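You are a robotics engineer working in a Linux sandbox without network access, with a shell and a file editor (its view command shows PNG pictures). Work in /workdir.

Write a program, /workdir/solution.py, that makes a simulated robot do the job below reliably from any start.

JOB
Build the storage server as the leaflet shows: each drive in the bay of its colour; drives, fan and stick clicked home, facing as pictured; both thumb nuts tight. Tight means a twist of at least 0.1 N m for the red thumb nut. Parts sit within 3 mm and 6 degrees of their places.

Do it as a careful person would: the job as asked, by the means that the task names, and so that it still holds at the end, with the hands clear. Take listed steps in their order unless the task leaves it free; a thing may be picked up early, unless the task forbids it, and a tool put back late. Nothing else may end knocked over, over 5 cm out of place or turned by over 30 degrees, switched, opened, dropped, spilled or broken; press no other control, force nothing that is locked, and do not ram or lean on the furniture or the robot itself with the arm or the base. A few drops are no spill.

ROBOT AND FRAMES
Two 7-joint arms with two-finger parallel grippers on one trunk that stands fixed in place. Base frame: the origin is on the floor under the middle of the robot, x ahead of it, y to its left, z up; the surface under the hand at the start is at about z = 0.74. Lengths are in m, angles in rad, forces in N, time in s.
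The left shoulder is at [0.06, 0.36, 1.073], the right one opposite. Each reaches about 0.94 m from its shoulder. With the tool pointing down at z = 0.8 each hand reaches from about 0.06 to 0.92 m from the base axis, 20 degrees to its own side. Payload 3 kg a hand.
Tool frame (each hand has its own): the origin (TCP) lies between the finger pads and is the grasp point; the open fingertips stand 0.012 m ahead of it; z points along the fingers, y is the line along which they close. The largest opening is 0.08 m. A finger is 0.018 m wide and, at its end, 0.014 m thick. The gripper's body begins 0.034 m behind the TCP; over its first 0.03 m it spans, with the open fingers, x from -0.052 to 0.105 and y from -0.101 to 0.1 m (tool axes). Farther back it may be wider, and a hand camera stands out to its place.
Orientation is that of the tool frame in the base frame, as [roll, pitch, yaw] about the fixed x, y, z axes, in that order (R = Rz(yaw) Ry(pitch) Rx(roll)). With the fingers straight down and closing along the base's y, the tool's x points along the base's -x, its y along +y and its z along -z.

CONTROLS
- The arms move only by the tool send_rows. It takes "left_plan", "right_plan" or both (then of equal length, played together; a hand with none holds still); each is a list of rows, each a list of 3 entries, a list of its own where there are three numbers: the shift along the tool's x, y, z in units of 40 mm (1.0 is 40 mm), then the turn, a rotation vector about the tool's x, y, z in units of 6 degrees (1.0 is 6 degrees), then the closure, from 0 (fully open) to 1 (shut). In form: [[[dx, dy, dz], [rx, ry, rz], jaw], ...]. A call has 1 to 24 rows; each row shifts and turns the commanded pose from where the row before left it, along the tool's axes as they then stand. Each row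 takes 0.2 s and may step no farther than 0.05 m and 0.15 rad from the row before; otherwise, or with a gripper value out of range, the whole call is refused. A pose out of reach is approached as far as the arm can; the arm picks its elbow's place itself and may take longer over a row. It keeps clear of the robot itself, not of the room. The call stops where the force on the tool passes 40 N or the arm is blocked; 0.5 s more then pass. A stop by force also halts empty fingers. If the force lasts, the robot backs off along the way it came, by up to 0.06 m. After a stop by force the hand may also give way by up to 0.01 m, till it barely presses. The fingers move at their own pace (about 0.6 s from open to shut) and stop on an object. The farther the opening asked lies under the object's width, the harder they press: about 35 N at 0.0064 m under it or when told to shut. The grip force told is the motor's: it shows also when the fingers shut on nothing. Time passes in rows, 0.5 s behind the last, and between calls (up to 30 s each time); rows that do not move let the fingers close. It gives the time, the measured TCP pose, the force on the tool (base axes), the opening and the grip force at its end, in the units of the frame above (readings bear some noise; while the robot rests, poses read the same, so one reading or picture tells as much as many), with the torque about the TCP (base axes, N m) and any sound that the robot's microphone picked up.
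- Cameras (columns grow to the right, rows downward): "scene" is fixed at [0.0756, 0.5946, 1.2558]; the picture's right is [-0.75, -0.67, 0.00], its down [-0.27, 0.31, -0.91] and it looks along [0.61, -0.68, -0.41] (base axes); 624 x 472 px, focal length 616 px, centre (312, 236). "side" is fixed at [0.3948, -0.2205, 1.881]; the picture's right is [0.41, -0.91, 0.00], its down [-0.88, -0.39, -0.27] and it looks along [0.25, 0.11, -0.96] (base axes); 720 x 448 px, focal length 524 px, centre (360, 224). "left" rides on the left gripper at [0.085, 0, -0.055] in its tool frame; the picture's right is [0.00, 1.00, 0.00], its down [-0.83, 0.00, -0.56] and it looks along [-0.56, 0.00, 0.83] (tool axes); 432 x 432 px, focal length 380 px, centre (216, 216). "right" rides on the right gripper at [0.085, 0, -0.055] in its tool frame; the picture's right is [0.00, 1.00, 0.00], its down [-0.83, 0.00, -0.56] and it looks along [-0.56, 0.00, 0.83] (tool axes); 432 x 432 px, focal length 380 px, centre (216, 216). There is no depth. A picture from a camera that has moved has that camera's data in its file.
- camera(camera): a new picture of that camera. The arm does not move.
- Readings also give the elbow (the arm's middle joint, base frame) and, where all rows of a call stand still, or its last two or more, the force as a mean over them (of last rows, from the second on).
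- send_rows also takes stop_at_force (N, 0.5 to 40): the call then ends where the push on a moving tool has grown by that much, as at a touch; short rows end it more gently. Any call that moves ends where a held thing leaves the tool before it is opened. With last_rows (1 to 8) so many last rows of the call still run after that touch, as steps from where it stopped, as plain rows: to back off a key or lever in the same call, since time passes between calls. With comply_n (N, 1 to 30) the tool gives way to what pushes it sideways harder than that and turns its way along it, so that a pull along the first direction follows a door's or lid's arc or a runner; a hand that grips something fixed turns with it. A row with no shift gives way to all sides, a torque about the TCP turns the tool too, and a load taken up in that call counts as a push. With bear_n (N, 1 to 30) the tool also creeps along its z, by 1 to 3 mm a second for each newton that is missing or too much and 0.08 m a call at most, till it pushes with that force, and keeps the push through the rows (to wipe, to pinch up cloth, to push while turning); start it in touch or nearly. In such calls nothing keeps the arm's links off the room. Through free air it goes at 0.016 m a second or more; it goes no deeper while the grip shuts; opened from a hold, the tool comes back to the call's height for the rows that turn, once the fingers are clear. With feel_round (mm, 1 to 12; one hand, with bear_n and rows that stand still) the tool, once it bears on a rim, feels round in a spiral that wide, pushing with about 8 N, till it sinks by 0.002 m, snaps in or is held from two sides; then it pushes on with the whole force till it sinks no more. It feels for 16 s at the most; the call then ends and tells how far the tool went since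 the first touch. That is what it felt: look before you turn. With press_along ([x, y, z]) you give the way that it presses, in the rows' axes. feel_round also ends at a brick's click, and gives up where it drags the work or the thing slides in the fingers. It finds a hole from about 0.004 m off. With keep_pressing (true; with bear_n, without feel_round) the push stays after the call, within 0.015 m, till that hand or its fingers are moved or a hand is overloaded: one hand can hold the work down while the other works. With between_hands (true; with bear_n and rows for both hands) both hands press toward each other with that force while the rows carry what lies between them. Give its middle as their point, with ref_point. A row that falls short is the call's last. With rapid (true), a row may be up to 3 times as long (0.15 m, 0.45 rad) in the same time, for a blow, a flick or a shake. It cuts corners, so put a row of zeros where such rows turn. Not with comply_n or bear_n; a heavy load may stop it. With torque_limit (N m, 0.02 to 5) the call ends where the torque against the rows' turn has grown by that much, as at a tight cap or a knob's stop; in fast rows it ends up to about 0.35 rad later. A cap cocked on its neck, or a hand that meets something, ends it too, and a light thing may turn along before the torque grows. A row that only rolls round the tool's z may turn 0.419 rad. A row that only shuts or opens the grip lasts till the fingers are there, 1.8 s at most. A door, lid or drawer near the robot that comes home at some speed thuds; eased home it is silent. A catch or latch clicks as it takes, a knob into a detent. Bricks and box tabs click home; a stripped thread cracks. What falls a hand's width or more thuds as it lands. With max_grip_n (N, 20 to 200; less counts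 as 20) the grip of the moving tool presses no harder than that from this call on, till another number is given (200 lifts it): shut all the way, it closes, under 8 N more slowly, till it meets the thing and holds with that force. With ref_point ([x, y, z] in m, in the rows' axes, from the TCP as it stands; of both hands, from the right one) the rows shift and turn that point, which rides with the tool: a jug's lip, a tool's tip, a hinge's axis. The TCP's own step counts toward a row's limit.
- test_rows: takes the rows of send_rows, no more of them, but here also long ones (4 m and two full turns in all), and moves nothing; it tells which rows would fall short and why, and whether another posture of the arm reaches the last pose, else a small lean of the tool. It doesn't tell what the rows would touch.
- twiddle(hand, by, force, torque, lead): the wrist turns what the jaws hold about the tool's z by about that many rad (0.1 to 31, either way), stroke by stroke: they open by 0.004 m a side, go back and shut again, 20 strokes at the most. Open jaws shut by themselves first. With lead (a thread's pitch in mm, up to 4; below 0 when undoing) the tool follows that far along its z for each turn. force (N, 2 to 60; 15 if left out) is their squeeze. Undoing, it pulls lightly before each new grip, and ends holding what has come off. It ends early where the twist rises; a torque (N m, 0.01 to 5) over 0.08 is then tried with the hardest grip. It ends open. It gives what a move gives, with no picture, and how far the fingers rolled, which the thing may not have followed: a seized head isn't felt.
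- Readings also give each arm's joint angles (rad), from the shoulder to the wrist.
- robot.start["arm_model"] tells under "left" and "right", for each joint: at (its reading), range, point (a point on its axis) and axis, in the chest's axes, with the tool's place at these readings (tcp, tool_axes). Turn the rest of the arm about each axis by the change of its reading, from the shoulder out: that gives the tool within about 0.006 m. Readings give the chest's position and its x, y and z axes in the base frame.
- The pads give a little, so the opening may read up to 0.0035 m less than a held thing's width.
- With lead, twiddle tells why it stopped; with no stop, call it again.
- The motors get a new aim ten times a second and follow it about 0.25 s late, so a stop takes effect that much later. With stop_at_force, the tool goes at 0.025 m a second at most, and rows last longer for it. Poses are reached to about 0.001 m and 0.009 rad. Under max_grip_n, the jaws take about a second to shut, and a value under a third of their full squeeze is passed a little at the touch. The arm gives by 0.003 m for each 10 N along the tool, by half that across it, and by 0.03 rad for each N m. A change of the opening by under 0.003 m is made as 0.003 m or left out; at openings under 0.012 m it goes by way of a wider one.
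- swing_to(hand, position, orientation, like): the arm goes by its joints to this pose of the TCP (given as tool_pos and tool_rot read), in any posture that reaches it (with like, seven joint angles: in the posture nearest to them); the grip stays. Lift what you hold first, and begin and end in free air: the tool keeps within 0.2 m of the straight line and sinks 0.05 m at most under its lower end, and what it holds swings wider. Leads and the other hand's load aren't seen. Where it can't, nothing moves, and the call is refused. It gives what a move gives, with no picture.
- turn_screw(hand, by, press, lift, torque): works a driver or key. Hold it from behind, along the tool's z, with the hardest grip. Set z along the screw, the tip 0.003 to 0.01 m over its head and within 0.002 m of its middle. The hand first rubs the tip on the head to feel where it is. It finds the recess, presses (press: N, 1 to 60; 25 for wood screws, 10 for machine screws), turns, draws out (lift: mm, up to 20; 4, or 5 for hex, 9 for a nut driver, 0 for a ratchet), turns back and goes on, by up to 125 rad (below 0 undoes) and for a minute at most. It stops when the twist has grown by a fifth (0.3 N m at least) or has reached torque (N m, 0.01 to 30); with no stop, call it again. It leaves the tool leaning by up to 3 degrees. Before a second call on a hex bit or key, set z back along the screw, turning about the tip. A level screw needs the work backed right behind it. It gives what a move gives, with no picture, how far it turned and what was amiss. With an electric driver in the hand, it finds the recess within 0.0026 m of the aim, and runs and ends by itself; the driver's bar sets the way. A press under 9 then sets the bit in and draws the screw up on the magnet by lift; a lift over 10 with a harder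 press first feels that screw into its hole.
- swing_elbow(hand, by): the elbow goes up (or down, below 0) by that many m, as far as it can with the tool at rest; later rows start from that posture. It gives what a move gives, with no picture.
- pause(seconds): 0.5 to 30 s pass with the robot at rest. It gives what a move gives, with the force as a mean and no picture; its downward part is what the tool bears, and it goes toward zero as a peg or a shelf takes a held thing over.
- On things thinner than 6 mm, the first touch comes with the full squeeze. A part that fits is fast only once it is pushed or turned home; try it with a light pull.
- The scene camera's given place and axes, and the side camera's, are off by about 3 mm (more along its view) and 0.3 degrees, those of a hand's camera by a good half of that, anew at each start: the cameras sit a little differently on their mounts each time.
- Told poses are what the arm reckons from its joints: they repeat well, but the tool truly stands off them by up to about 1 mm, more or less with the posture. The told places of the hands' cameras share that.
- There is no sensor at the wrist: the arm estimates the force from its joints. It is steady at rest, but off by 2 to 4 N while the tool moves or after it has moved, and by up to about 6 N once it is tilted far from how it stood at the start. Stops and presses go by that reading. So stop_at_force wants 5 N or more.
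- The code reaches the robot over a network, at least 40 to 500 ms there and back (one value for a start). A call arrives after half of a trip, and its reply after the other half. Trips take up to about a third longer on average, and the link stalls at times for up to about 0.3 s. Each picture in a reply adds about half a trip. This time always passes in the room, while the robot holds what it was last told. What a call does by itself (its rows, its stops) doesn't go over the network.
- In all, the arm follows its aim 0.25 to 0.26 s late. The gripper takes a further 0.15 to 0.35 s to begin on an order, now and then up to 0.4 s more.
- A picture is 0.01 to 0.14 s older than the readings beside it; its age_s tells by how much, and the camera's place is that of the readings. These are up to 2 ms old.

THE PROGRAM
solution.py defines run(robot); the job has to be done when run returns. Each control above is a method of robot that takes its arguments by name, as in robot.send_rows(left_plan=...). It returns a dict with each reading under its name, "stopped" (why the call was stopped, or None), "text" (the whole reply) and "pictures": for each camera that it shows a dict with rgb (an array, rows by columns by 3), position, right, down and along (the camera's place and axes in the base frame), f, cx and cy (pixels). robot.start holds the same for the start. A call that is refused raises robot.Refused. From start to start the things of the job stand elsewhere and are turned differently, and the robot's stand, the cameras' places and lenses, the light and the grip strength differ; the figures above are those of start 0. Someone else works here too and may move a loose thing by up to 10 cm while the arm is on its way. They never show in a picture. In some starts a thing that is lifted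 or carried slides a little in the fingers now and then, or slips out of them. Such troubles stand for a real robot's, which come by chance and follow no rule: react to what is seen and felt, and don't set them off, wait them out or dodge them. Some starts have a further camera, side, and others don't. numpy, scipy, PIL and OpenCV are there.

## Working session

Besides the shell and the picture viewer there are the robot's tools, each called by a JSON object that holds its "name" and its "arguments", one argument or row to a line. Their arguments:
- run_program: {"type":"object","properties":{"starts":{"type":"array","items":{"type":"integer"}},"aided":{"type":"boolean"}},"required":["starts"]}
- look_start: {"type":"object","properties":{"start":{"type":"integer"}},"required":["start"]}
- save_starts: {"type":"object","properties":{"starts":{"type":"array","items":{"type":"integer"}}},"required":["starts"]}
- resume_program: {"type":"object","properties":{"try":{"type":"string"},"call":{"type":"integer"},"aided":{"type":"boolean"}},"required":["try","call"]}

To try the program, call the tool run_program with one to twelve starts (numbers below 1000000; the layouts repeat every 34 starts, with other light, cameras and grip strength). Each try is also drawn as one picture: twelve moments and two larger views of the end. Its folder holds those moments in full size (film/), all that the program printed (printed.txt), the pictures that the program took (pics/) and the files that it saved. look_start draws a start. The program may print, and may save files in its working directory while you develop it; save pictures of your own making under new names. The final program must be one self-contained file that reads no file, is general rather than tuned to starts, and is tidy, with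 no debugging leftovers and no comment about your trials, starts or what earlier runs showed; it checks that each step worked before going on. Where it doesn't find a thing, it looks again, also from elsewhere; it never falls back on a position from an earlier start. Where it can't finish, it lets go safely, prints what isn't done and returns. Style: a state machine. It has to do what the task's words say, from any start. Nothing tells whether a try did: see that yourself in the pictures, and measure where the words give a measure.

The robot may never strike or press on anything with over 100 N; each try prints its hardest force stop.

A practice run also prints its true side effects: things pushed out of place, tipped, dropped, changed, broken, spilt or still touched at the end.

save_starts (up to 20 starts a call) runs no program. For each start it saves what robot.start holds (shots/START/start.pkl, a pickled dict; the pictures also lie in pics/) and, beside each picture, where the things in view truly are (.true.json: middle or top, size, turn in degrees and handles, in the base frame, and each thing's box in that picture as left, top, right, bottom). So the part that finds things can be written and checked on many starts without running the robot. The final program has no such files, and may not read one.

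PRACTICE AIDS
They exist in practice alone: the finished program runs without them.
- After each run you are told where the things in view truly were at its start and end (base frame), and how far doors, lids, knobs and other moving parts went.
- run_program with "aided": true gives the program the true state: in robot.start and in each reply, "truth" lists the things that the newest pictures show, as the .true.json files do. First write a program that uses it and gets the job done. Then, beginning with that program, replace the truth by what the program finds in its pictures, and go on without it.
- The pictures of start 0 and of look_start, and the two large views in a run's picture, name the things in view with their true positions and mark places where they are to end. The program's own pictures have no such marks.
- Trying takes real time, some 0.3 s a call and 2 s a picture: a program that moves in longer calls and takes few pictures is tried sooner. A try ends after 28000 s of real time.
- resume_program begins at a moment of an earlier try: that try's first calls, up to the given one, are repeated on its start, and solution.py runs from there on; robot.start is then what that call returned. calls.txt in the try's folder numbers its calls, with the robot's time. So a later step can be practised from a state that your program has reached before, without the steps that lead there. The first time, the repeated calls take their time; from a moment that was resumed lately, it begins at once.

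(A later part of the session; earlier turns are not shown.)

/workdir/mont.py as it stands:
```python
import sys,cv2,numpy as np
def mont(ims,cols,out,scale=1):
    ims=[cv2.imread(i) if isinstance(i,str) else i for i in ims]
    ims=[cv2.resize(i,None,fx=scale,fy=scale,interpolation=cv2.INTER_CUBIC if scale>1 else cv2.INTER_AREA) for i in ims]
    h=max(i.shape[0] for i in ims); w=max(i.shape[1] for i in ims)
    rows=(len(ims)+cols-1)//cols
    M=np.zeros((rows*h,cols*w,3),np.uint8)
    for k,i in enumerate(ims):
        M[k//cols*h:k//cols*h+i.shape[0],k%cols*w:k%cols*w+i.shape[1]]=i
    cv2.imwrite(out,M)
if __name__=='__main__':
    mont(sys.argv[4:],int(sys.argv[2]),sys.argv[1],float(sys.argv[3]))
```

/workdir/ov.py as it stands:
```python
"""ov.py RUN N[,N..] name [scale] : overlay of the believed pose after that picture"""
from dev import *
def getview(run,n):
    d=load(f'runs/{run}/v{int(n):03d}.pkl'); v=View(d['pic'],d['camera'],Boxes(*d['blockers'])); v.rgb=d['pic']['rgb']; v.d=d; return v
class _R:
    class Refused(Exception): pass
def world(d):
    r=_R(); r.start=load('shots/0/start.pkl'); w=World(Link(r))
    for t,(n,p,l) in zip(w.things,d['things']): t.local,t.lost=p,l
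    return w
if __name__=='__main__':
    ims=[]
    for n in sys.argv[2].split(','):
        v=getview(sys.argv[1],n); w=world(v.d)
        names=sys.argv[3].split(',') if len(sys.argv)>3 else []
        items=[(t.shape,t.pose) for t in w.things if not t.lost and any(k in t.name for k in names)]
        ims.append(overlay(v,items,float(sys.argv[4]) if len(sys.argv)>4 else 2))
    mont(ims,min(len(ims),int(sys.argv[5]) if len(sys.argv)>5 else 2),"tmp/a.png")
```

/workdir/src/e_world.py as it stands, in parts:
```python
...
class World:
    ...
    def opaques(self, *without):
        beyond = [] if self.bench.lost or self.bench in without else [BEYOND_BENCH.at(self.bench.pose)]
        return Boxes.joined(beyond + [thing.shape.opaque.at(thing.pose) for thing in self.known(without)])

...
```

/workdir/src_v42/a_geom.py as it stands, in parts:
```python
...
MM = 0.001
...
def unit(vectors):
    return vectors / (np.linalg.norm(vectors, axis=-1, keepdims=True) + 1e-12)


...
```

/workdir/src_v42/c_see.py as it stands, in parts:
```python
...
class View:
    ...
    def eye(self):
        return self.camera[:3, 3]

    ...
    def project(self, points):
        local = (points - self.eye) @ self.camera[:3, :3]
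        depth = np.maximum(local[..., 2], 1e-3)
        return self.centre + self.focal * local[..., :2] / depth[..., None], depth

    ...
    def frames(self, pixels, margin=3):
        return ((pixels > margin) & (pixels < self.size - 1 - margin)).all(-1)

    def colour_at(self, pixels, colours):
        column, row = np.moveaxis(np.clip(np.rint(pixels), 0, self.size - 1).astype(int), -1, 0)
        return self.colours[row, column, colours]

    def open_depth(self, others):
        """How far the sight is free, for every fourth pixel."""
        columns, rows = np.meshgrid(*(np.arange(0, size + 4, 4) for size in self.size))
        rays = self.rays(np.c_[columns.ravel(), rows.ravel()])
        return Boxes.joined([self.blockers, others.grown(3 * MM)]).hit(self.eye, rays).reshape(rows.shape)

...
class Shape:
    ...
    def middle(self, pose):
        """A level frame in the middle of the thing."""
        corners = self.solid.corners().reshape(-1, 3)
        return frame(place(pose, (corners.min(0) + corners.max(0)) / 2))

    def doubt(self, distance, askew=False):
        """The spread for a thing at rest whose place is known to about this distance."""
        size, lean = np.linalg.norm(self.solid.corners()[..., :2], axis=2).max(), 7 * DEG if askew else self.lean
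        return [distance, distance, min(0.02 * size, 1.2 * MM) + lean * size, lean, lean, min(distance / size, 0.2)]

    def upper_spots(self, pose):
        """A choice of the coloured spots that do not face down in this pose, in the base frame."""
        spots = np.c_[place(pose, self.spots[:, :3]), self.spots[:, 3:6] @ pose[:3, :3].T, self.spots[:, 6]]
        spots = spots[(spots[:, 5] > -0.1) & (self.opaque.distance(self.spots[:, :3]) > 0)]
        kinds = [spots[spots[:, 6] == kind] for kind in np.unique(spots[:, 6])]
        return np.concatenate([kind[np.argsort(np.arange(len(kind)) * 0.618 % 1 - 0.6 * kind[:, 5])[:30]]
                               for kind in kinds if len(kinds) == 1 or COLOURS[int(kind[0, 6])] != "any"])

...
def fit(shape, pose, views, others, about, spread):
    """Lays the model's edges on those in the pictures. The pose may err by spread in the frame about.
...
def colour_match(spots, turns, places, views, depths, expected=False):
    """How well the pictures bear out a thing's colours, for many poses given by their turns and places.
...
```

```bash
cd /workdir; cat src/d_shapes.py; cat src/z_dev.py
```

```text
# ---------------------------------------------------------------- the things

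def finger_shape(opening):
    """The edges of both fingers that the hand's own camera sees."""
    lines = [((9, 1.5, 9.2), (9, 14, 9.2)), ((9, 9.3, -6.1), (9, 9.3, 9.2)), ((9, 14.35, -6.1), (9, 14.35, 9.2)),
             ((9, 0, -6.1), (9, 9, -6.1)), ((9, 8.2, -6.1), (-8.4, 8.2, -6.1)), ((-8.4, 0, -6.1), (-8.4, 8, -6.1)),
             ((9, -0.1, -6.1), (9, -0.1, 0.5)), ((9, -0.1, -6.1), (2.5, -0.1, -6.1)),
             ((-8.4, -0.1, -6.1), (-2.5, -0.1, -6.1)), ((9, 16.2, -7), (10, 22.6, -18))]
    shape = Shape()
    for ends, sign in itertools.product(lines, (-1, 1)):
        shape.line(*(np.add(ends, [0, opening / 2 / MM, 0]) * [1, sign, 1]), (0.7, 0, -0.7), "any")
    return shape


DECK = 28
BAYS = {"blue": 48, "green": 16, "yellow": -16, "red": -48}
GROOVE_Y, FAN_X, FILTER_X, POST_X, PORT = 53, 87, -85, 117, (85, -79)
POST_TOP, STUD_TOP, LID_THICKNESS = 131.8, 144, 4.4
CHASSIS_BASE = Boxes.spanning([(-129, 129), (-93, 65), (0, DECK)])
SERVER = Boxes.spanning([[(-129, 129), (-58, 58), (0, 150)], [(-45, 45), (-8, 8), (150, 161)]])


def chassis_shape():
    shape = Shape("green")
    shape.box((-130, 130), (-94.2, 65.9), (0, DECK), "light", trim=9)
    for colour, x in BAYS.items():
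        shape.pocket(x, 0, (11.1, 38.6), (DECK, 62), 3.3, colour, colour)
    for sign in (-1, 1):
        shape.pocket(0, sign * GROOVE_Y, (103.4, 4.8), (DECK, 44), 2.2, "dark", "dark")
        shape.cylinder(sign * POST_X, 0, (DECK, POST_TOP), 5.4, "light")
        shape.cylinder(sign * POST_X, 0, (POST_TOP, STUD_TOP), 2.4, "light")
    shape.pocket(FAN_X, 0, (15.9, 43.5), (DECK, 44), 3, "dark", "any")
    shape.pocket(FILTER_X, 0, (6.3, 43.5), (DECK, 46), 2.6, "dark", "dark")
    shape.pocket(*PORT, (9.4, 5.65), (DECK, 37), 3.1, "any", "any")
    return shape


def drive_shape(colour):
    """The body with its connector, its tape, its label and its board."""
    shape = Shape(colour, 0.7 * DEG)
    shape.box((-7.5, 7.5), (-35, 35), (10, 100), "light")
    shape.spots = shape.spots[(shape.spots[:, 3] > -0.5) | (shape.spots[:, 2] > 52 * MM)]
    shape.box((-5.8, 5.8), (-34.5, 34.5), (0, 10), "any")
    shape.box((-7.7, 7.7), (-35.2, -5.3), (86, 100.2), colour)
    shape.face([(0, 7.7), (-29, 29), (31, 82)], 0, 1, "any")
    shape.line((7.7, -29, 72), (7.7, 29, 72), X, colour)
    shape.add_spots(np.linspace((7.7, -26, 77), (7.7, 26, 77), 6), X, colour)
    shape.face([(-7.7, 0), (-30, 30), (11, 50)], 0, -1, "any")
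    return shape


def fan_shape():
    shape = Shape("dark", 3 * DEG)
    shape.box((-12.5, 12.5), (-40, 40), (0, 80), "dark")
    shape.spots = shape.spots[shape.spots[:, 3] < 0.5]
    shape.add_spots(np.array([(12.5, y * a, 40 + z * b) for y, z in ((38, 29), (29, 38), (31, 31))
                              for a, b in itertools.product((-1, 1), repeat=2)]), (1, 0, 0), "dark")
    shape.disc((12.8, 0, 40), 13.9, "light", axis=0)
    shape.disc((-12.8, 0, 40), 13.9, "dark", axis=0, sign=-1)
    for x, y, z in itertools.product((-1, 1), repeat=3):
        shape.disc((12.8 * x, 35.6 * y, 40 + 35.6 * z), 3, "any", axis=0, sign=x)
    return shape


def blade_match(pose, views, others):
    """How well the fan's seven blades stand as they should in this pose. They alone tell which edge is its top."""
    radius, angle = (grid.ravel() for grid in np.meshgrid(np.arange(18, 36) * MM, np.arange(84) * 2 * np.pi / 84))
    points = place(pose, np.c_[np.full(len(angle), 6 * MM), radius * np.cos(angle), 0.04 + radius * np.sin(angle)])
    match = 0.0
    for view in views:
        seen = view.shows(points, pose[:3, 0], others)
        if unit(view.eye - points.mean(0)) @ pose[:3, 0] > 0.75 and seen.mean() > 0.8:
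            light = np.log(sample(view.root, view.project(points[seen])[0]).mean(1))
            match += (light - light.mean()) @ np.cos(7 * angle[seen] - 45 * DEG)
    return match


def filter_shape():
    shape = Shape("orange", 1 * DEG)
    shape.box((-3, 3), (-40, 40), (0, 96), "orange")
    shape.spots = shape.spots[np.abs(shape.spots[:, 3]) < 0.5]
    for sign in (-1, 1):
        shape.face([(-3, 3), (-33.7, 33.7), (7, 79)], 0, sign, "dark")
        shape.add_spots(np.array([(3 * sign, y, 88) for y in (-30, -10, 10, 30)]), (sign, 0, 0), "orange")
    return shape


def panel_shape():
    shape = Shape(lean=1.2 * DEG)
    shape.box((-100, 100), (-1.5, 1.5), (0, 102), "any", clear=True)
    return shape


def lid_shape(shape, z=0):
    """Adds the lid, with its handle, holes and vents, to a shape at this height."""
    top = z + LID_THICKNESS
    shape.box((-128.6, 128.6), (-58, 58), (z, top), "grey")
    shape.box((-45.4, 45.4), (-8.1, 8.1), (top + 12, top + 24), "light", bevel=1.7)
    for sign in (-1, 1):
        shape.box(sorted((33 * sign, 45.4 * sign)), (-8.1, 8.1), (top, top + 12), "light")
        shape.disc((POST_X * sign, 0, top), 2.8, "any")
        for y in (24, 32, 40, 48):
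            shape.face([(-80, 80), (sign * y - 1.5, sign * y + 1.5), (z, top + 0.1)], 2, 1, "any")
    return shape


def server_shape():
    """The chassis under its lid. Glare on the panels hides what is between them."""
    shape = lid_shape(chassis_shape(), POST_TOP)
    shape.block([(-100, 100), (-GROOVE_Y, GROOVE_Y), (DECK, 130)])
    return shape


def nut_shape():
    shape = Shape("red")
    shape.cylinder(0, 0, (0, 13.2), 8.58, "red")
    shape.block(((-7, 7), (-7, 7), (13.2, 15)), None)
    shape.disc((0, 0, 15), 7.15, "red")
    shape.disc((0, 0, 0), 2.6, "any", sign=-1)
    for angle in np.arange(0, 360, 30) * DEG:
        outward = np.array([np.cos(angle), np.sin(angle), 0])
        shape.add_spots(8.8 * outward + np.outer([3, 10.5], UP), outward, "red")
    return shape


def hole_match(pose, views, others):
    """How well a nut's ends look as they should in this pose: the open one dark in its middle, the capped one plain."""
    circle = np.array([[np.cos(angle), np.sin(angle), 0] for angle in np.arange(8) * np.pi / 4])
    match = 0.0
    for view, (z, sign) in itertools.product(views, ((0, -1), (15, 1))):
        points, normal = place(pose, (np.r_[circle, 5 * circle] + z * UP) * MM), sign * pose[:3, 2]
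        if unit(view.eye - points[0]) @ normal > 0.3 and view.shows(points, normal, others).all():
            light = sample(view.root, view.project(points)[0])[:, 0]
            match += sign * (light[:8].min() / np.median(light[8:]) - 0.9)
    return match


def stick_shape():
    shape = Shape("purple", 1.5 * DEG)
    shape.box((-9, 9), (-4.5, 4.5), (12, 42), "purple", bevel=1.7)
    shape.box((-6, 6), (-2.25, 2.25), (0, 12), "any")
    return shape


PANEL_SLOTS = (-24.4, 24.4)


def rack_shape():
    shape = Shape()
    shape.box((-100, 95), (-50, 171), (0, 4), "light")
    for x in (-70.5, -23.5, 23.5, 70.5):
        shape.pocket(x, 0, (11.1, 38.6), (4, 24), 2.8, "any", "any")
    shape.pocket(-10.5, 115, (6.5, 43.5), (4, 22), 2.8, "any", "any")
    shape.pocket(54.5, 115, (15.9, 43.5), (4, 16), 2.8, "any", "any")
    shape.pocket(-70.5, 100, (9.4, 5.65), (4, 12), 2.8, "any", "any")
    return shape


def panel_rack_shape():
    shape = Shape()
    shape.box((-120.3, 120.3), (-50, 50), (0, 3), "light")
    for y in PANEL_SLOTS:
        shape.pocket(0, y, (103.8, 4.9), (3, 20), 3.2, "any", "any")
    return shape


def leaflet_shape():
    """The leaning face, with its bottom edge along x, and the room behind it."""
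    shape = Shape()
    depth, height = 170, 265
    normal = unit(np.array([0, -height, depth]))
    shape.quad([(-210, 0, 3), (210, 0, 3), (210, depth, height), (-210, depth, height)], normal, "beige")
    shape.add_spots(np.linspace((-200, 8, 17), (200, 8, 17), 20), UP, "beige")
    lean = turn(x=-np.arctan2(depth, height))
    shape.solid = shape.opaque = Boxes.spanning([(-210, 210), (0.5, 120), (-60, np.hypot(depth, height))]).at(lean)
    return shape


BENCH_HALF_WIDTH, BENCH_DEPTH = 520, 600


def bench_shape():
    """The top, with its near edge along x."""
    shape = Shape()
    shape.face([(-BENCH_HALF_WIDTH, BENCH_HALF_WIDTH), (0, BENCH_DEPTH), (0, 0)], 2, 1, "any")
    shape.edges, shape.spots = shape.edges[shape.edges[:, 1] < 0.4], shape.spots[shape.spots[:, 1] < 0.25]
    shape.solid = Boxes.spanning([(-BENCH_HALF_WIDTH, BENCH_HALF_WIDTH), (0, BENCH_DEPTH), (-60, 0)])
    return shape


BEYOND_BENCH = Boxes.spanning([[(-1500, 1500), (-900, 3), (-1, 8)], [(BENCH_HALF_WIDTH, 1500), (-900, 900), (-1, 30)],
                               [(-1500, -BENCH_HALF_WIDTH), (-900, 900), (-1, 30)]])


# ================================================================ development hooks (not part of the final program)
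import pickle, time, re, traceback
np.set_printoptions(precision=1, suppress=True, linewidth=200)
_log = None
_B = None
_n = [0]; _n0 = [0]; _t0 = time.time()
def log(*a):
    _log.write(' '.join(map(str, a)) + '\n'); _log.flush()
def _p(T):
    return f"({T[0,3]*1000:.1f},{T[1,3]*1000:.1f},{(T[2,3]-BENCH_Z)*1000:.1f} h{heading(T)/DEG:.1f} l{np.arccos(np.clip(abs(T[2,2]),0,1))/DEG:.1f})"
def _d(A, B):
    s = untwist(inverse(A) @ B); return f"{s[:3]*1000}{s[3:]/DEG}"
_call = Link.call
def _c(self, control, **k):
    if _n[0] - _n0[0] > CAP or time.time() - _t0 > 7000: raise RuntimeError('development cap')
    r = _call(self, control, **k); _n[0] += 1
    side = k.get('hand') or k.get('camera') or ('left' if 'left_plan' in k else 'right')
    extra = ' | '.join(l for l in r['text'].split('\n') if l.strip() and 'mean force' not in l and 'stops so far' not in l and not re.match(r'(t|left_\w+|right_\w+|\w+ angles|chest \w+|truth|\w+ joints allow.*?):', l))
    if control != 'camera':
        opt = {a: b for a, b in k.items() if 'plan' not in a and a != 'hand'}
        n = len(k.get(side + '_plan', ()))
        P = np.array(r[side + '_tool_pos']) * 1000 - [0, 0, 740]
        log(f"   #{_n[0]} t{r['t']:.0f} {side[0]} {control if control!='send_rows' else n} {opt or ''} p{P} F{np.array(r[side+'_force'])} gap{r[side+'_finger_gap']*1000:.1f}/{r[side+'_finger_force']:.0f}", extra[:400])
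    else:
        self.pic = r['pictures'][side]
    if 'truth' in r: self.truth = r['truth']
    return r
Link.call = _c
_pic = World.picture
def _picture(self, arm):
    v = _pic(self, arm); v.n = _n[0]
    pickle.dump(dict(pic=self.link.pic, camera=v.camera, blockers=(v.blockers.centre, v.blockers.axes, v.blockers.half), tool=arm.pose, side=arm.side, gap=arm.gap,
                     things=[(t.name, t.pose, t.lost) for t in self.things], truth=getattr(self.link, 'truth', None)), open(f'v{_n[0]:03d}.pkl', 'wb'))
    log(f"   #{_n[0]} picture {arm.side}")
    return v
World.picture = _picture
_bf = best_fit
def best_fit(shape, guesses, *a, **k):
    p, m = _bf(shape, guesses, *a, **k); _marks.append(round(m, 2)); return p, m
_marks = []
def _wrap(name):
    f = getattr(World, name)
    def g(self, thing, views, *a, **k):
        before = thing.pose; _marks.clear(); t = time.time(); r = f(self, thing, views, *a, **k)
        log(f"      {name} {thing.name} {r if isinstance(r,bool) else round(r,2)} {_marks or ''} {_p(thing.pose)} d{_d(before, thing.pose) if apart(before,thing.pose)[0]<0.3 else ''} {time.time()-t:.1f}s")
        return r
    setattr(World, name, g)
for _name in ('locate', 'refine', 'gauge'): _wrap(_name)
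def _state(s):
    f = getattr(Build, s)
    def g(self):
        log(f"{s.upper()} {self.thing.name if self.thing and s not in ('choose','survey','slide') else ''}"); t = time.time()
        if STOP and STOP(self, s): return State.DONE
        if s == 'choose':
            pickle.dump(dict(things=[(t.local, t.lost, None if t.carrier is None else getattr(t.carrier, 'side', 'chassis')) for t in self.world.things],
                             fallen=[(t.fallen, t.origin) for t in self.world.things], done=[x.done for x in self.steps], aligned=self.aligned, arms=[(a.camera_offset, a.opening, a.width) for a in self.world.arms],
                             model=self.link.readings['arm_model'], readings={k: v for k, v in self.link.readings.items() if k not in ('pictures','truth')}, thing=self.thing and self.world.things.index(self.thing)), open(f's{_n[0]:03d}.pkl', 'wb'))
        try: r = f(self)
        except Trouble as e:
            log('TROUBLE', e); raise
        if s == 'choose' and r in (State.PICK, State.CARRY, State.HAND_OVER):
            c = self.plan
            log(f"   plan {self.thing.name} {'seat' if c.final else 'relay'} {c.first.arm.side} cost{c.first.cost:.2f} tool{_p(self.thing.pose@c.first.grip.pose)} goal{c.goal is not None and _p(c.goal)}", f"via {_p(c.meeting)} tool{_p(c.meeting@c.second.grip.pose)}" if c.second else '', f'{time.time()-t:.1f}s')
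        return r
    setattr(Build, s, g)
for _s in State:
    if hasattr(Build, _s.name.lower()): _state(_s.name.lower())
def run(robot):
    global _log, _B
    _log = open('log.txt', 'w'); t = time.time()
    saved = pickle.loads(RESUME) if RESUME else None
    if saved and 'arm_model' not in robot.start: robot.start['arm_model'] = saved['model']
    _B = b = Build(robot)
    if saved:
        _n0[0] = _n[0] = saved['n']; w = b.world
        for th, (local, lost, car) in zip(w.things, saved['things']):
            th.local, th.lost, th.carrier = local, lost, {None: None, 'chassis': w.chassis, 'left': w.arms[0], 'right': w.arms[1]}[car]
        for th, f in zip(w.things, saved.get('fallen', ())): th.fallen, th.origin = f
        for x, d in zip(b.steps, saved['done']): x.done = d
        if b.steps[8].done: w.merge_lid()
        for a, (o, op, wd) in zip(w.arms, saved['arms']): a.camera_offset, a.opening, a.width = o, op, wd
        b.aligned = saved['aligned']; b.thing = None if saved['thing'] is None else w.things[saved['thing']]
        _sv = Build.survey
        def once(self):
            Build.survey = _sv; return State.CHOOSE
        Build.survey = once
    try: b.run()
    except Exception:
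        log(traceback.format_exc()); print(traceback.format_exc()[-600:])
    log(f"END done={sum(x.done for x in b.steps)} real {time.time()-t:.0f}s cpu {time.process_time():.0f}s sim {b.link.readings['t']:.0f}s")
```

```bash
cd /workdir; grep -n "TROUBLE\|plan fan\|locate fan" runs/048_start1106/log.txt | cut -c1-220 | head -50
```

```text
31:      locate fan True [0.0, 0.75] (594.6,-96.2,15.1 h3.8 l88.9) d 4.1s
35:   plan fan relay right cost0.16 tool(620.7,-126.8,24.8 h130.1 l1.9) goalFalse via (665.7,-34.5,265.6 h-71.1 l48.4) tool(682.1,13.6,310.8 h0.0 l48.4) 1.6s
40:      locate fan True [0.9] (595.9,-96.3,14.0 h-49.4 l88.9) d[-1.  -1.   0.9][-0.1  0.   1.5] 0.5s
43:      locate fan True [0.86] (596.6,-96.7,13.0 h-38.0 l89.7) d[-1.  -0.3  0.8][ 0.   0.8 -0.1] 0.6s
66:   plan fan relay left cost0.00 tool(681.6,12.8,310.3 h0.2 l47.8) goal(751.7,298.9,0.0 h-90.0 l0.0)  0.5s
81:      locate fan True [0.78] (751.9,298.6,0.1 h-89.6 l0.0) d[-0.4  0.9 -0.8][-0.1  0.3  0.2] 0.2s
306:   plan fan seat left cost4.65 tool(714.0,298.2,78.2 h-179.7 l35.9) goal(670.8,-216.5,40.9 h-87.7 l0.2) via (680.0,9.0,223.3 h180.0 l10.5) tool(680.0,-32.2,303.1 h-90.0 l25.5) 1.8s
313:      locate fan False [0.4, 0.31, 0.38, 0.6] (751.9,298.6,0.1 h-89.6 l0.0) d[0. 0. 0.][-0.  0. -0.] 1.4s
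329:      locate fan True [0.08, 0.36, 0.74] (751.8,299.5,0.3 h-89.6 l0.5) d[-0.8 -0.1  0.2][0.5 0.1 0. ] 1.4s
331:   plan fan seat left cost5.10 tool(713.2,298.9,78.1 h-179.8 l36.4) goal(670.8,-216.5,40.9 h-87.7 l0.2) via (680.0,9.0,223.3 h180.0 l10.5) tool(680.0,-32.2,303.1 h-90.0 l25.5) 0.9s
339:      locate fan False [0.4, 0.33, 0.38, 0.43] (751.8,299.5,0.3 h-89.6 l0.5) d[0. 0. 0.][0. 0. 0.] 1.1s
355:      locate fan False [0.12, 0.38, 0.41, 0.23] (751.8,299.5,0.3 h-89.6 l0.5) d[0. 0. 0.][0. 0. 0.] 2.0s
367:      locate fan False [0.18, 0.37, 0.43, 0.25, 0.29] (751.8,299.5,0.3 h-89.6 l0.5) d[0. 0. 0.][0. 0. 0.] 16.7s
368:TROUBLE not found: fan
383:      locate fan True [0.12, 0.4, 0.77] (752.3,300.6,0.5 h-88.9 l0.9) d[-1.1  0.5  0.2][0.1 0.5 0.7] 1.4s
385:   plan fan seat left cost5.50 tool(713.7,298.9,78.2 h-179.4 l36.5) goal(670.8,-216.5,40.9 h-87.7 l0.2) via (680.0,9.0,223.3 h180.0 l10.5) tool(680.0,-32.2,303.1 h-90.0 l25.5) 0.9s
393:      locate fan False [0.39, 0.32, 0.41, 0.58] (752.3,300.6,0.5 h-88.9 l0.9) d[0. 0. 0.][0. 0. 0.] 1.2s
409:      locate fan True [0.11, 0.42, 0.75] (752.0,299.5,0.3 h-89.5 l0.4) d[ 1.1 -0.4 -0.2][-0.1 -0.6 -0.6] 2.4s
411:   plan fan seat left cost5.90 tool(713.4,299.0,78.0 h-179.6 l36.4) goal(670.8,-216.5,40.9 h-87.7 l0.2) via (680.0,9.0,223.3 h180.0 l10.5) tool(680.0,-32.2,303.1 h-90.0 l25.5) 1.4s
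419:      locate fan False [0.39, 0.34, 0.31, 0.57] (752.0,299.5,0.3 h-89.5 l0.4) d[0. 0. 0.][0. 0. 0.] 1.4s
435:      locate fan False [0.12, 0.41, 0.44, 0.3] (752.0,299.5,0.3 h-89.5 l0.4) d[0. 0. 0.][0. 0. 0.] 1.7s
451:      locate fan False [0.13, 0.36, 0.43, 0.29, 0.29] (752.0,299.5,0.3 h-89.5 l0.4) d[0. 0. 0.][0. 0. 0.] 25.5s
452:TROUBLE not found: fan
468:      locate fan True [0.08, 0.4, 0.78] (752.6,300.5,0.6 h-89.1 l0.9) d[-1.   0.7  0.2][0.2 0.6 0.4] 2.4s
470:   plan fan seat left cost6.31 tool(713.8,299.0,78.2 h-179.6 l36.6) goal(670.8,-216.5,40.9 h-87.7 l0.2) via (680.0,9.0,223.3 h180.0 l10.5) tool(680.0,-32.2,303.1 h-90.0 l25.5) 1.0s
478:      locate fan False [0.38, 0.32, 0.38, 0.44] (752.6,300.5,0.6 h-89.1 l0.9) d[0. 0. 0.][0. 0. 0.] 1.4s
494:      locate fan False [0.09, 0.37, 0.57, 0.31] (752.6,300.5,0.6 h-89.1 l0.9) d[0. 0. 0.][0. 0. 0.] 1.8s
506:      locate fan True [0.08, 0.34, 0.77] (751.9,299.6,0.2 h-89.5 l0.3) d[ 0.9 -0.8 -0.3][-0.3 -0.5 -0.4] 3.3s
508:   plan fan seat left cost6.68 tool(713.5,299.0,78.0 h-179.6 l36.3) goal(670.8,-216.5,40.9 h-87.7 l0.2) via (680.0,9.0,223.3 h180.0 l10.5) tool(680.0,-32.2,303.1 h-90.0 l25.5) 1.0s
515:      locate fan False [0.4, 0.3, 0.36, 0.58] (751.9,299.6,0.2 h-89.5 l0.3) d[0. 0. 0.][0. 0. 0.] 1.0s
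535:      locate fan False [0.11, 0.4, 0.42, 0.29] (751.9,299.6,0.2 h-89.5 l0.3) d[0. 0. 0.][0. 0. 0.] 1.7s
551:      locate fan True [0.17, 0.35, 0.72] (752.7,300.6,0.7 h-89.2 l1.1) d[-1.   0.8  0.5][0.5 0.7 0.3] 3.1s
553:   plan fan seat left cost7.12 tool(713.7,298.9,78.2 h-179.8 l36.8) goal(670.8,-216.5,40.9 h-87.7 l0.2) via (680.0,9.0,223.3 h180.0 l10.5) tool(680.0,-32.2,303.1 h-90.0 l25.5) 0.9s
560:      locate fan False [0.38, 0.36, 0.42, 0.44] (752.7,300.6,0.7 h-89.2 l1.1) d[0. 0. 0.][0. 0. 0.] 1.6s
577:      locate fan True [0.08, 0.38, 0.77] (752.1,300.6,0.5 h-88.9 l0.8) d[-0.1 -0.7 -0.2][-0.3 -0.2  0.3] 1.6s
579:   plan fan seat left cost7.49 tool(713.5,299.0,78.1 h-179.3 l36.5) goal(670.8,-216.5,40.9 h-87.7 l0.2) via (680.0,9.0,223.3 h180.0 l10.5) tool(680.0,-32.2,303.1 h-90.0 l25.5) 1.7s
587:      locate fan False [0.38, 0.34, 0.4, 0.45] (752.1,300.6,0.5 h-88.9 l0.8) d[0. 0. 0.][0. 0. 0.] 1.0s
603:      locate fan True [0.11, 0.38, 0.75] (752.0,299.5,0.3 h-89.4 l0.4) d[ 1.1 -0.1 -0.1][-0.1 -0.5 -0.5] 1.5s
605:   plan fan seat left cost7.89 tool(713.4,298.8,78.0 h-179.5 l36.4) goal(670.8,-216.5,40.9 h-87.7 l0.2) via (680.0,9.0,223.3 h180.0 l10.5) tool(680.0,-32.2,303.1 h-90.0 l25.5) 0.8s
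613:      locate fan False [0.4, 0.31, 0.42, 0.6] (752.0,299.5,0.3 h-89.4 l0.4) d[0. 0. 0.][0. 0. 0.] 1.0s
629:      locate fan False [0.0, 0.38, 0.43, 0.22] (752.0,299.5,0.3 h-89.4 l0.4) d[0. 0. 0.][0. 0. 0.] 1.9s
642:      locate fan True [0.0, 0.39, 0.74] (752.7,300.3,0.7 h-88.9 l1.0) d[-0.8  0.8  0.4][0.4 0.6 0.4] 2.7s
644:   plan fan seat left cost8.32 tool(713.7,298.6,78.2 h-179.5 l36.8) goal(670.8,-216.5,40.9 h-87.7 l0.2) via (680.0,9.0,223.3 h180.0 l10.5) tool(680.0,-32.2,303.1 h-90.0 l25.5) 0.8s
651:      locate fan False [0.39, 0.33, 0.43, 0.61] (752.7,300.3,0.7 h-88.9 l1.0) d[0. 0. 0.][0. 0. 0.] 1.1s
671:      locate fan False [0.0, 0.39, 0.43, 0.33] (752.7,300.3,0.7 h-88.9 l1.0) d[0. 0. 0.][0. 0. 0.] 1.8s
683:      locate fan True [0.0, 0.37, 0.77] (752.1,300.4,0.4 h-89.1 l0.7) d[-0.  -0.6 -0.3][-0.4 -0.1 -0.2] 2.7s
685:   plan fan seat left cost8.69 tool(713.6,298.9,78.1 h-179.6 l36.4) goal(670.8,-216.5,40.9 h-87.7 l0.2) via (680.0,9.0,223.3 h180.0 l10.5) tool(680.0,-32.2,303.1 h-90.0 l25.5) 1.2s
692:      locate fan False [0.38, 0.35, 0.37, 0.59] (752.1,300.4,0.4 h-89.1 l0.7) d[0. 0. 0.][0. 0. 0.] 1.6s
712:      locate fan False [0.09, 0.38, 0.52, 0.29] (752.1,300.4,0.4 h-89.1 l0.7) d[0. 0. 0.][0. 0. 0.] 1.9s
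725:      locate fan True [0.09, 0.33, 0.77] (751.8,299.6,0.2 h-89.3 l0.3) d[ 0.8 -0.3 -0.2][-0.1 -0.4 -0.3] 2.7s
```

```bash
cd /workdir; sed -n '76,82p;306,330p' runs/048_start1106/log.txt | cut -c1-200; ls runs/048_start1106 | grep '^v' | tr '\n' ' '
```

```text
SET_DOWN fan
   #43 t154 l 7 {'stop_at_force': 9} p[750.2 298.3  68.8] F[-0.4  0.4  1.9] gap25.1/35 stopped in row 7 (left hand): the force on the tool changed by as much as was asked; the commanded pose now lies 
   #44 t156 l 2  p[750.2 298.3  68.9] F[-0.1  0.4  1.5] gap29.1/0 
   #45 t159 l 11  p[749.5 298.5 186.7] F[ 0.7  1.6 -0.1] gap29.1/0 
   #46 picture left
      locate fan True [0.78] (751.9,298.6,0.1 h-89.6 l0.0) d[-0.4  0.9 -0.8][-0.1  0.3  0.2] 0.2s
CHOOSE 
   plan fan seat left cost4.65 tool(714.0,298.2,78.2 h-179.7 l35.9) goal(670.8,-216.5,40.9 h-87.7 l0.2) via (680.0,9.0,223.3 h180.0 l10.5) tool(680.0,-32.2,303.1 h-90.0 l25.5) 1.8s
PICK fan
   #186 t583 r 18  p[ 451.7 -501.2  380.2] F[0.2 1.4 1.8] gap0.0/27 
   #187 t586 l 13  p[713.1 297.8 199.9] F[-1.9  1.3  1.1] gap45.0/0 
   #188 picture left
   #189 t591 l 9 {'stop_at_force': 10} p[713.3 298.4 118.3] F[-0.4  0.5  2.5] gap45.0/0 
   #190 picture left
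      locate fan False [0.4, 0.31, 0.38, 0.6] (751.9,298.6,0.1 h-89.6 l0.0) d[0. 0. 0.][-0.  0. -0.] 1.4s
   #191 t595 l 10  p[712.8 298.5 199.3] F[-1.4  0.5  0.2] gap45.0/0 
CHOOSE 
SURVEY 
   #192 t601 l 24  p[593.2 335.3 351.4] F[-0.1  1.1 -0.2] gap80.0/0 
   #193 t603 l 9  p[546.8 350.3 411. ] F[-1.6  0.7  0.2] gap80.0/0 
   #194 picture left
   #195 t606 l 9  p[546.1  88.9 411. ] F[-2.9  2.7  1.5] gap80.0/0 
   #196 picture left
   #197 t612 l 24  p[485.9 349.4 393. ] F[-0.8 -0.7  0.9] gap80.0/0 
   #198 t615 l 14  p[450.1 500.5 381.9] F[ 0.4 -0.7  0.1] gap80.0/0 
   #199 t620 r 24  p[ 512.6 -278.8  400. ] F[ 1.3 -1.1  1. ] gap80.0/0 
   #200 t624 r 14  p[ 547.6 -150.4  411.4] F[-1.6 -1.7  2.1] gap80.0/0 
   #201 picture right
   #202 t626 r 8  p[ 578.2 -364.3  410.7] F[0.6 0.1 3.8] gap80.0/0 
   #203 picture right
      locate fan True [0.08, 0.36, 0.74] (751.8,299.5,0.3 h-89.6 l0.5) d[-0.8 -0.1  0.2][0.5 0.1 0. ] 1.4s
CHOOSE 
v004.pkl v006.pkl v011.pkl v013.pkl v016.pkl v018.pkl v027.pkl v030.pkl v035.pkl v040.pkl v042.pkl v046.pkl v051.pkl v053.pkl v061.pkl v063.pkl v067.pkl v069.pkl v071.pkl v078.pkl v080.pkl v084.pkl v086.pkl v088.pkl v094.pkl v098.pkl v100.pkl v107.pkl v109.pkl v114.pkl v118.pkl v120.pkl v126.pkl v128.pkl v137.pkl v140.pkl v142.pkl v149.pkl v151.pkl v162.pkl v165.pkl v167.pkl v173.pkl v175.pkl v185.pkl v188.pkl v190.pkl v194.pkl v196.pkl v201.pkl v203.pkl v207.pkl v209.pkl v213.pkl v215.pkl v220.pkl v222.pkl v224.pkl v226.pkl v231.pkl v233.pkl v235.pkl v237.pkl v242.pkl v244.pkl v248.pkl v250.pkl v254.pkl v256.pkl v261.pkl v263.pkl v267.pkl v269.pkl v273.pkl v275.pkl v280.pkl v282.pkl v284.pkl v290.pkl v295.pkl v297.pkl v299.pkl v301.pkl v307.pkl v309.pkl v313.pkl v315.pkl v319.pkl v321.pkl v326.pkl v328.pkl v330.pkl v332.pkl v337.pkl v339.pkl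 v342.pkl v344.pkl v348.pkl v354.pkl v359.pkl v361.pkl v363.pkl v369.pkl v374.pkl v376.pkl v379.pkl v381.pkl v385.pkl v387.pkl v393.pkl v395.pkl v399.pkl v401.pkl v405.pkl v407.pkl v412.pkl v414.pkl v418.pkl v420.pkl v424.pkl v426.pkl v431.pkl v433.pkl v435.pkl v437.pkl v443.pkl v445.pkl v448.pkl v450.pkl v454.pkl v460.pkl v465.pkl v467.pkl v469.pkl v471.pkl v476.pkl v478.pkl v481.pkl v483.pkl v487.pkl v493.pkl v498.pkl v500.pkl v502.pkl v504.pkl v510.pkl v512.pkl v515.pkl v517.pkl v521.pkl v527.pkl v532.pkl v534.pkl v536.pkl v542.pkl v547.pkl v549.pkl v552.pkl v554.pkl v558.pkl v560.pkl v566.pkl v568.pkl v572.pkl v574.pkl v578.pkl v580.pkl v585.pkl v587.pkl v591.pkl v593.pkl v597.pkl v599.pkl v604.pkl v606.pkl v608.pkl v610.pkl v616.pkl v618.pkl 
```

```bash
cd /workdir; python ov.py 048_start1106 46,188,190,194 "fan" 1.3 2
```

```text
(no output)
```

View /workdir/tmp/a.png

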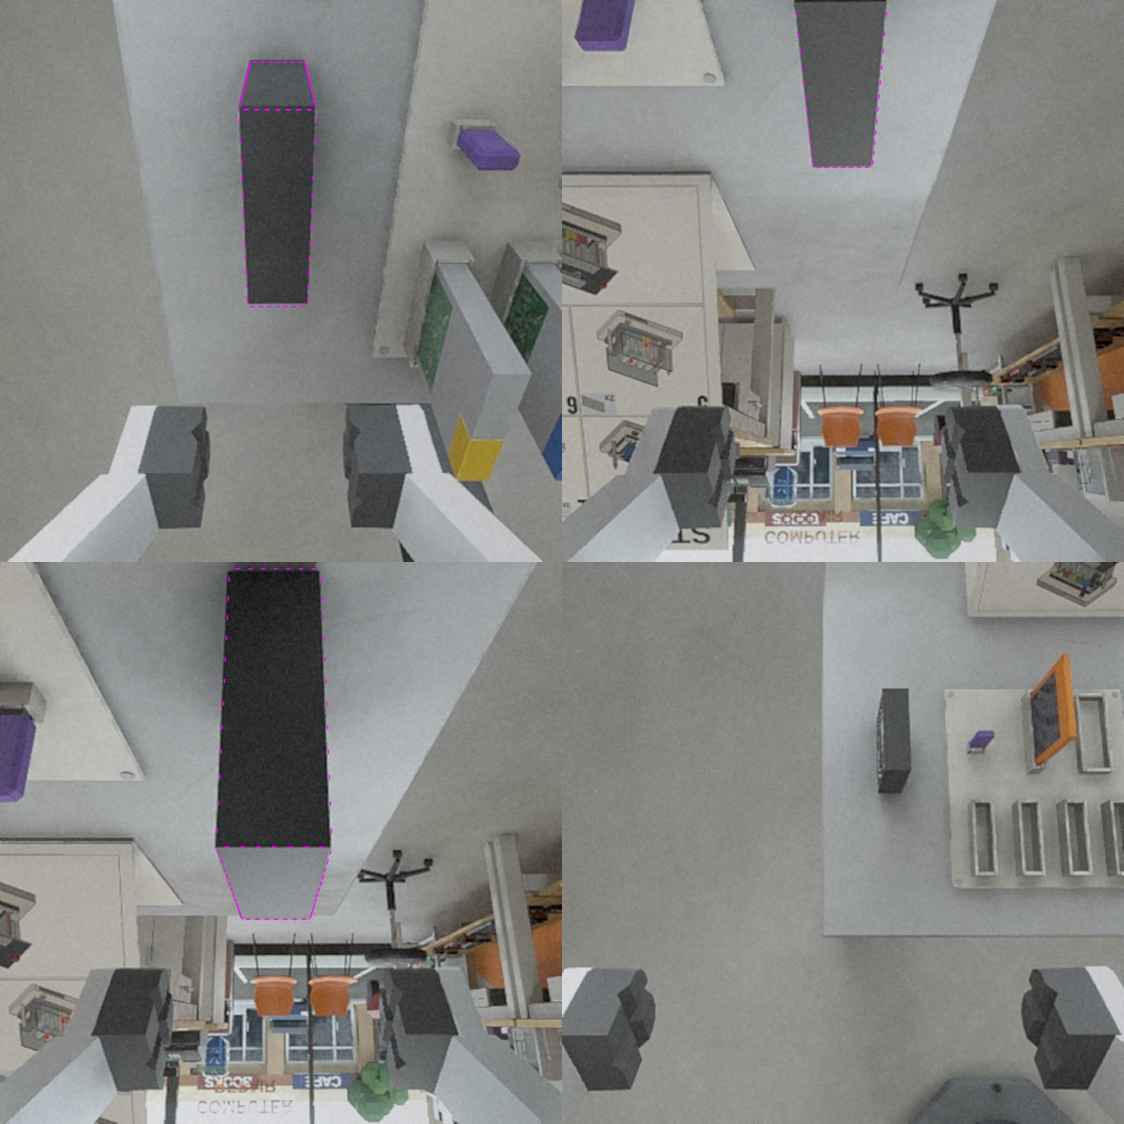

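```bash
cd /workdir; cat > tmp/f1.py <<'E'
from ov import *
for n in (46,188,190,194,196,220,222):
    v=getview('048_start1106',n); w=world(v.d); t=w.fan; t.lost=False
    others=w.opaques(t); depths=[v.open_depth(others)]
    pose,share=fit(t.shape,t.pose,[v],others,t.shape.middle(t.pose),t.shape.doubt(5*MM))
    sp=t.shape.upper_spots(pose)
    like=colour_match(sp,np.eye(3)[None],np.zeros((1,3)),[v],depths,True)[0]
    px,_=v.project(sp[:,:3]); c=(unit(v.eye-sp[:,:3])*sp[:,3:6]).sum(1)
    m=(c>0)&v.frames(px)
    print(n,round(share,2),round(like,2),[(round(a,2),round(float(b),2)) for a,b in zip(c[m],v.colour_at(px[m],sp[m,6].astype(int)))])
E
PYTHONPATH=$PYTHONPATH:. python tmp/f1.py; cat dev.py | head -40
```

```text
46 0.82 0.74 [(np.float64(0.93), 0.99), (np.float64(0.82), 0.99), (np.float64(0.82), 0.98), (np.float64(0.89), 0.98), (np.float64(0.9), 0.99), (np.float64(0.89), 0.99), (np.float64(0.96), 0.97), (np.float64(0.96), 0.98), (np.float64(0.86), 0.99), (np.float64(0.96), 0.99), (np.float64(0.2), 0.6), (np.float64(0.86), 0.99), (np.float64(0.24), 0.6), (np.float64(0.86), 0.99), (np.float64(0.19), 0.68)]
188 0.84 0.65 [(np.float64(0.6), 0.82), (np.float64(0.73), 0.91), (np.float64(0.73), 0.92), (np.float64(0.64), 0.82), (np.float64(0.64), 0.87), (np.float64(0.64), 0.86), (np.float64(0.56), 0.65), (np.float64(0.56), 0.73), (np.float64(0.68), 0.88), (np.float64(0.56), 0.79), (np.float64(0.68), 0.88), (np.float64(0.68), 0.92)]
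190 0.57 0.27 [(np.float64(0.22), 0.0), (np.float64(0.31), 0.03), (np.float64(0.31), 0.05), (np.float64(0.25), 0.01), (np.float64(0.25), 0.01), (np.float64(0.25), 0.01), (np.float64(0.2), 0.0), (np.float64(0.2), 0.0), (np.float64(0.28), 0.01), (np.float64(0.86), 1.0), (np.float64(0.2), 0.0), (np.float64(0.68), 1.0), (np.float64(0.28), 0.01), (np.float64(0.92), 1.0), (np.float64(0.8), 1.0), (np.float64(0.28), 0.02)]
194 0.67 0.72 [(np.float64(0.9), 0.92), (np.float64(0.94), 0.89), (np.float64(0.94), 0.89), (np.float64(0.92), 0.87), (np.float64(0.92), 0.89), (np.float64(0.92), 0.9), (np.float64(0.9), 0.85), (np.float64(0.89), 0.86), (np.float64(0.08), 0.58), (np.float64(0.07), 0.51), (np.float64(0.93), 0.92), (np.float64(0.29), 0.99), (np.float64(0.07), 0.27), (np.float64(0.89), 0.89), (np.float64(0.27), 1.0), (np.float64(0.08), 0.04), (np.float64(0.93), 0.88), (np.float64(0.3), 0.99), (np.float64(0.07), 0.53), (np.float64(0.07), 0.51), (np.float64(0.28), 0.99), (np.float64(0.08), 0.0), (np.float64(0.93), 0.88), (np.float64(0.07), 0.45)]
196 0.69 0.89 [(np.float64(0.84), 0.92), (np.float64(0.86), 0.93), (np.float64(0.87), 0.92), (np.float64(0.84), 0.95), (np.float64(0.84), 0.92), (np.float64(0.85), 0.93), (np.float64(0.82), 0.93), (np.float64(0.83), 0.93), (np.float64(0.85), 0.95), (np.float64(0.28), 0.98), (np.float64(0.83), 0.91), (np.float64(0.36), 0.99), (np.float64(0.26), 0.99), (np.float64(0.85), 0.93), (np.float64(0.28), 0.98), (np.float64(0.36), 0.78), (np.float64(0.27), 0.98), (np.float64(0.86), 0.94), (np.float64(0.34), 1.0), (np.float64(0.35), 1.0), (np.float64(0.36), 1.0), (np.float64(0.35), 1.0), (np.float64(0.36), 1.0), (np.float64(0.35), 1.0), (np.float64(0.36), 1.0), (np.float64(0.35), 1.0), (np.float64(0.35), 1.0), (np.float64(0.36), 1.0), (np.float64(0.35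), 1.0), (np.float64(0.36), 1.0), (np.float64(0.35), 1.0)]
220 0.0 0.0 []
222 0.0 0.0 []
"""offline helpers"""
import glob,pickle,sys,time,json
_src=''.join(open(f).read() for f in sorted(glob.glob('/workdir/src/[a-y]_*.py')))
exec(compile(_src,'all','exec'))
np.set_printoptions(precision=2,suppress=True,linewidth=180)
def load(f): return pickle.load(open(f,'rb'))
def toolof(p):
    return frame(p['position'],np.transpose([p['right'],p['down'],p['along']]))@inverse(CAMERA)
def mkview(p,offset=(0,0,0),gap=0.08):
    T=toolof(p)
    v=View(p,T@shift(*offset)@CAMERA,finger_boxes(gap).grown(0.002).at(T)); v.rgb=p['rgb']; v.tool=T
    return v
def overlay(v,items,scale=2,gamma=0.7,others=None):
    im=cv2.resize(np.ascontiguousarray(v.rgb[:,:,::-1]),None,fx=scale,fy=scale,interpolation=cv2.INTER_CUBIC)
    im=(255*(im/255.)**gamma).astype(np.uint8)
    allb=Boxes.joined([s.opaque.at(p) for s,p in items]+([others] if others is not None else []))
    for shape,pose in items:
        e=shape.edges
        P=place(pose,e[:,:3]);T=e[:,3:6]@pose[:3,:3].T;N=e[:,6:9]@pose[:3,:3].T
        te=unit(v.eye-P);N=np.where(e[:,10:]>0,te,N);P=P+e[:,10:]*unit(np.cross(T,te))
        sh=v.shows(P,N,allb)
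        a=v.project(P[sh])[0];b=unit(v.project(P[sh]+MM*T[sh])[0]-a)
        for p,t in zip(a,b):
            q=(p+0.5)*scale-0.5
            cv2.line(im,tuple(np.rint((q-2*t)*16).astype(int)),tuple(np.rint((q+2*t)*16).astype(int)),(255,0,255),1,cv2.LINE_AA,4)
    return im
from mont import mont
def crop(rgb,x0,y0,x1,y1,s=5,gamma=0.6):
    im=cv2.resize(np.ascontiguousarray(rgb[y0:y1,x0:x1,::-1]),None,fx=s,fy=s,interpolation=cv2.INTER_CUBIC); return (255*(im/255.)**gamma).astype(np.uint8)
import re
_m=re.search(r'def edge_evidence.*?\n    return .*?\n',_src,re.S).group(0)
exec(re.sub(r'\n    return .*\n','\n    return locals()\n',_m).replace('def edge_evidence','def evidence_locals'))
_m=re.search(r'def edges_in_sight.*?\n    return .*?\n',_src,re.S).group(0)
exec(re.sub(r'\n    return .*\n','\n    return shown\n',_m).replace('def edges_in_sight','def shown_mask'))
def silh(shape,pose,view):
    e=shape.edges; P=place(pose,e[:,:3]); T=e[:,3:6]@pose[:3,:3].T
    return P+e[:,10:]*unit(np.cross(T,unit(view.eye-P)))
def bundle(make,par,free,obs,poses,sig,iters=12,psig=3.0,verbose=True,start=3.0):
    """obs: list of (view,key,arg,others); object pose = poses[key] (about own frame, sig[key]) ; shape=make(par,arg).
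    key may be a tuple of keys -> product of poses"""
```

```bash
cd /workdir; grep -n "TROUBLE\|plan yellow\|locate yellow" runs/048_start1111/log.txt | cut -c1-200 | head -20
```

```text
22:      locate yellow drive True [0.0, 0.69] (661.2,206.5,4.3 h-89.9 l0.5) d 5.2s
186:   plan yellow drive seat left cost0.04 tool(660.7,206.0,90.2 h90.1 l0.5) goal(669.4,-112.3,28.7 h-89.5 l0.2)  1.0s
191:      locate yellow drive True [0.83] (660.2,205.6,4.1 h-90.3 l0.1) d[ 0.9 -1.  -0.1][-0.2 -0.4 -0.4] 0.1s
194:      locate yellow drive True [0.81] (660.1,205.0,4.1 h-90.5 l0.2) d[ 0.5 -0.1  0. ][ 0.   0.  -0.2] 0.1s
200:TROUBLE the yellow drive slipped out
217:      locate yellow drive False [0.33, 0.21, 0.12, 0.13, 0.28, 0.32, 0.28, 0.13, 0.14, 0.0, 0.3, 0.23] (684.1,202.0,55.2 h-90.5 l0.4) d[0. 0. 0.][0. 0. 0.] 26.0s
229:      locate yellow drive False [0.29, 0.22, 0.18, 0.2, 0.17, 0.29, 0.31, 0.19, 0.18, 0.0, 0.35, 0.43] (684.1,202.0,55.2 h-90.5 l0.4) d[0. 0. 0.][0. 0. 0.] 36.8s
230:TROUBLE not found: yellow drive
246:      locate yellow drive False [0.17, 0.2, 0.18, 0.19, 0.37, 0.3, 0.3, 0.0, 0.0, 0.0, 0.3, 0.22] (684.1,202.0,55.2 h-90.5 l0.4) d[0. 0. 0.][0. 0. 0.] 16.9s
262:      locate yellow drive False [0.15, 0.23, 0.19, 0.15, 0.2, 0.3, 0.29, 0.21, 0.17, 0.0, 0.36, 0.47] (684.1,202.0,55.2 h-90.5 l0.4) d[0. 0. 0.][0. 0. 0.] 32.7s
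263:TROUBLE not found: yellow drive
279:      locate yellow drive False [0.18, 0.22, 0.17, 0.14, 0.28, 0.3, 0.31, 0.0, 0.0, 0.0, 0.29, 0.26] (684.1,202.0,55.2 h-90.5 l0.4) d[0. 0. 0.][0. 0. 0.] 17.4s
291:      locate yellow drive False [0.17, 0.19, 0.19, 0.14, 0.23, 0.28, 0.24, 0.17, 0.13, 0.0, 0.34, 0.21] (684.1,202.0,55.2 h-90.5 l0.4) d[0. 0. 0.][0. 0. 0.] 37.9s
292:TROUBLE not found: yellow drive
308:      locate yellow drive False [0.3, 0.21, 0.15, 0.19, 0.18, 0.32, 0.29, 0.0, 0.0, 0.0, 0.31, 0.24] (684.1,202.0,55.2 h-90.5 l0.4) d[0. 0. 0.][0. 0. 0.] 25.5s
321:      locate yellow drive False [0.3, 0.21, 0.2, 0.25, 0.26, 0.28, 0.3, 0.0, 0.0, 0.0, 0.35, 0.21] (684.1,202.0,55.2 h-90.5 l0.4) d[0. 0. 0.][0. 0. 0.] 33.9s
322:TROUBLE not found: yellow drive
338:      locate yellow drive False [0.19, 0.23, 0.17, 0.16, 0.37, 0.29, 0.27, 0.18, 0.26, 0.0, 0.28, 0.18] (684.1,202.0,55.2 h-90.5 l0.4) d[0. 0. 0.][0. 0. 0.] 19.5s
354:      locate yellow drive False [0.17, 0.21, 0.21, 0.15, 0.35, 0.29, 0.29, 0.19, 0.25, 0.0, 0.34, 0.24] (684.1,202.0,55.2 h-90.5 l0.4) d[0. 0. 0.][0. 0. 0.] 32.2s
355:TROUBLE not found: yellow drive
```

```bash
cd /workdir; sed -n '186,229p' runs/048_start1111/log.txt | grep -v " [lr] [0-9]* *p\[" | cut -c1-200; ls runs/048_start1111/film | head -3
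```

```text
   plan yellow drive seat left cost0.04 tool(660.7,206.0,90.2 h90.1 l0.5) goal(669.4,-112.3,28.7 h-89.5 l0.2)  1.0s
PICK yellow drive
   #109 picture left
      locate yellow drive True [0.83] (660.2,205.6,4.1 h-90.3 l0.1) d[ 0.9 -1.  -0.1][-0.2 -0.4 -0.4] 0.1s
   #110 t351 l 7 {'stop_at_force': 10} p[660.1 205.5 130.4] F[ 0.5 -0.1 -1. ] gap80.0/0 
   #111 picture left
      locate yellow drive True [0.81] (660.1,205.0,4.1 h-90.5 l0.2) d[ 0.5 -0.1  0. ][ 0.   0.  -0.2] 0.1s
   #112 t355 l 6 {'stop_at_force': 10} p[660.1 205.   89.8] F[ 0.8 -1.2  0.1] gap80.0/0 
   #114 t358 l 7 {'stop_at_force': 25} p[659.4 205.3 101.4] F[ 1.5 -0.6 -2. ] gap70.1/26 
CARRY yellow drive
TROUBLE the yellow drive slipped out
RECOVER yellow drive
CHOOSE 
SURVEY 
   #119 picture left
   #121 picture left
   #126 picture right
   #128 picture right
      locate yellow drive False [0.33, 0.21, 0.12, 0.13, 0.28, 0.32, 0.28, 0.13, 0.14, 0.0, 0.3, 0.23] (684.1,202.0,55.2 h-90.5 l0.4) d[0. 0. 0.][0. 0. 0.] 26.0s
   #130 picture right
   #132 picture right
   #137 picture left
   #139 picture left
      locate yellow drive False [0.29, 0.22, 0.18, 0.2, 0.17, 0.29, 0.31, 0.19, 0.18, 0.0, 0.35, 0.43] (684.1,202.0,55.2 h-90.5 l0.4) d[0. 0. 0.][0. 0. 0.] 36.8s
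00_0s.png
01_70s.png
02_102s.png
```

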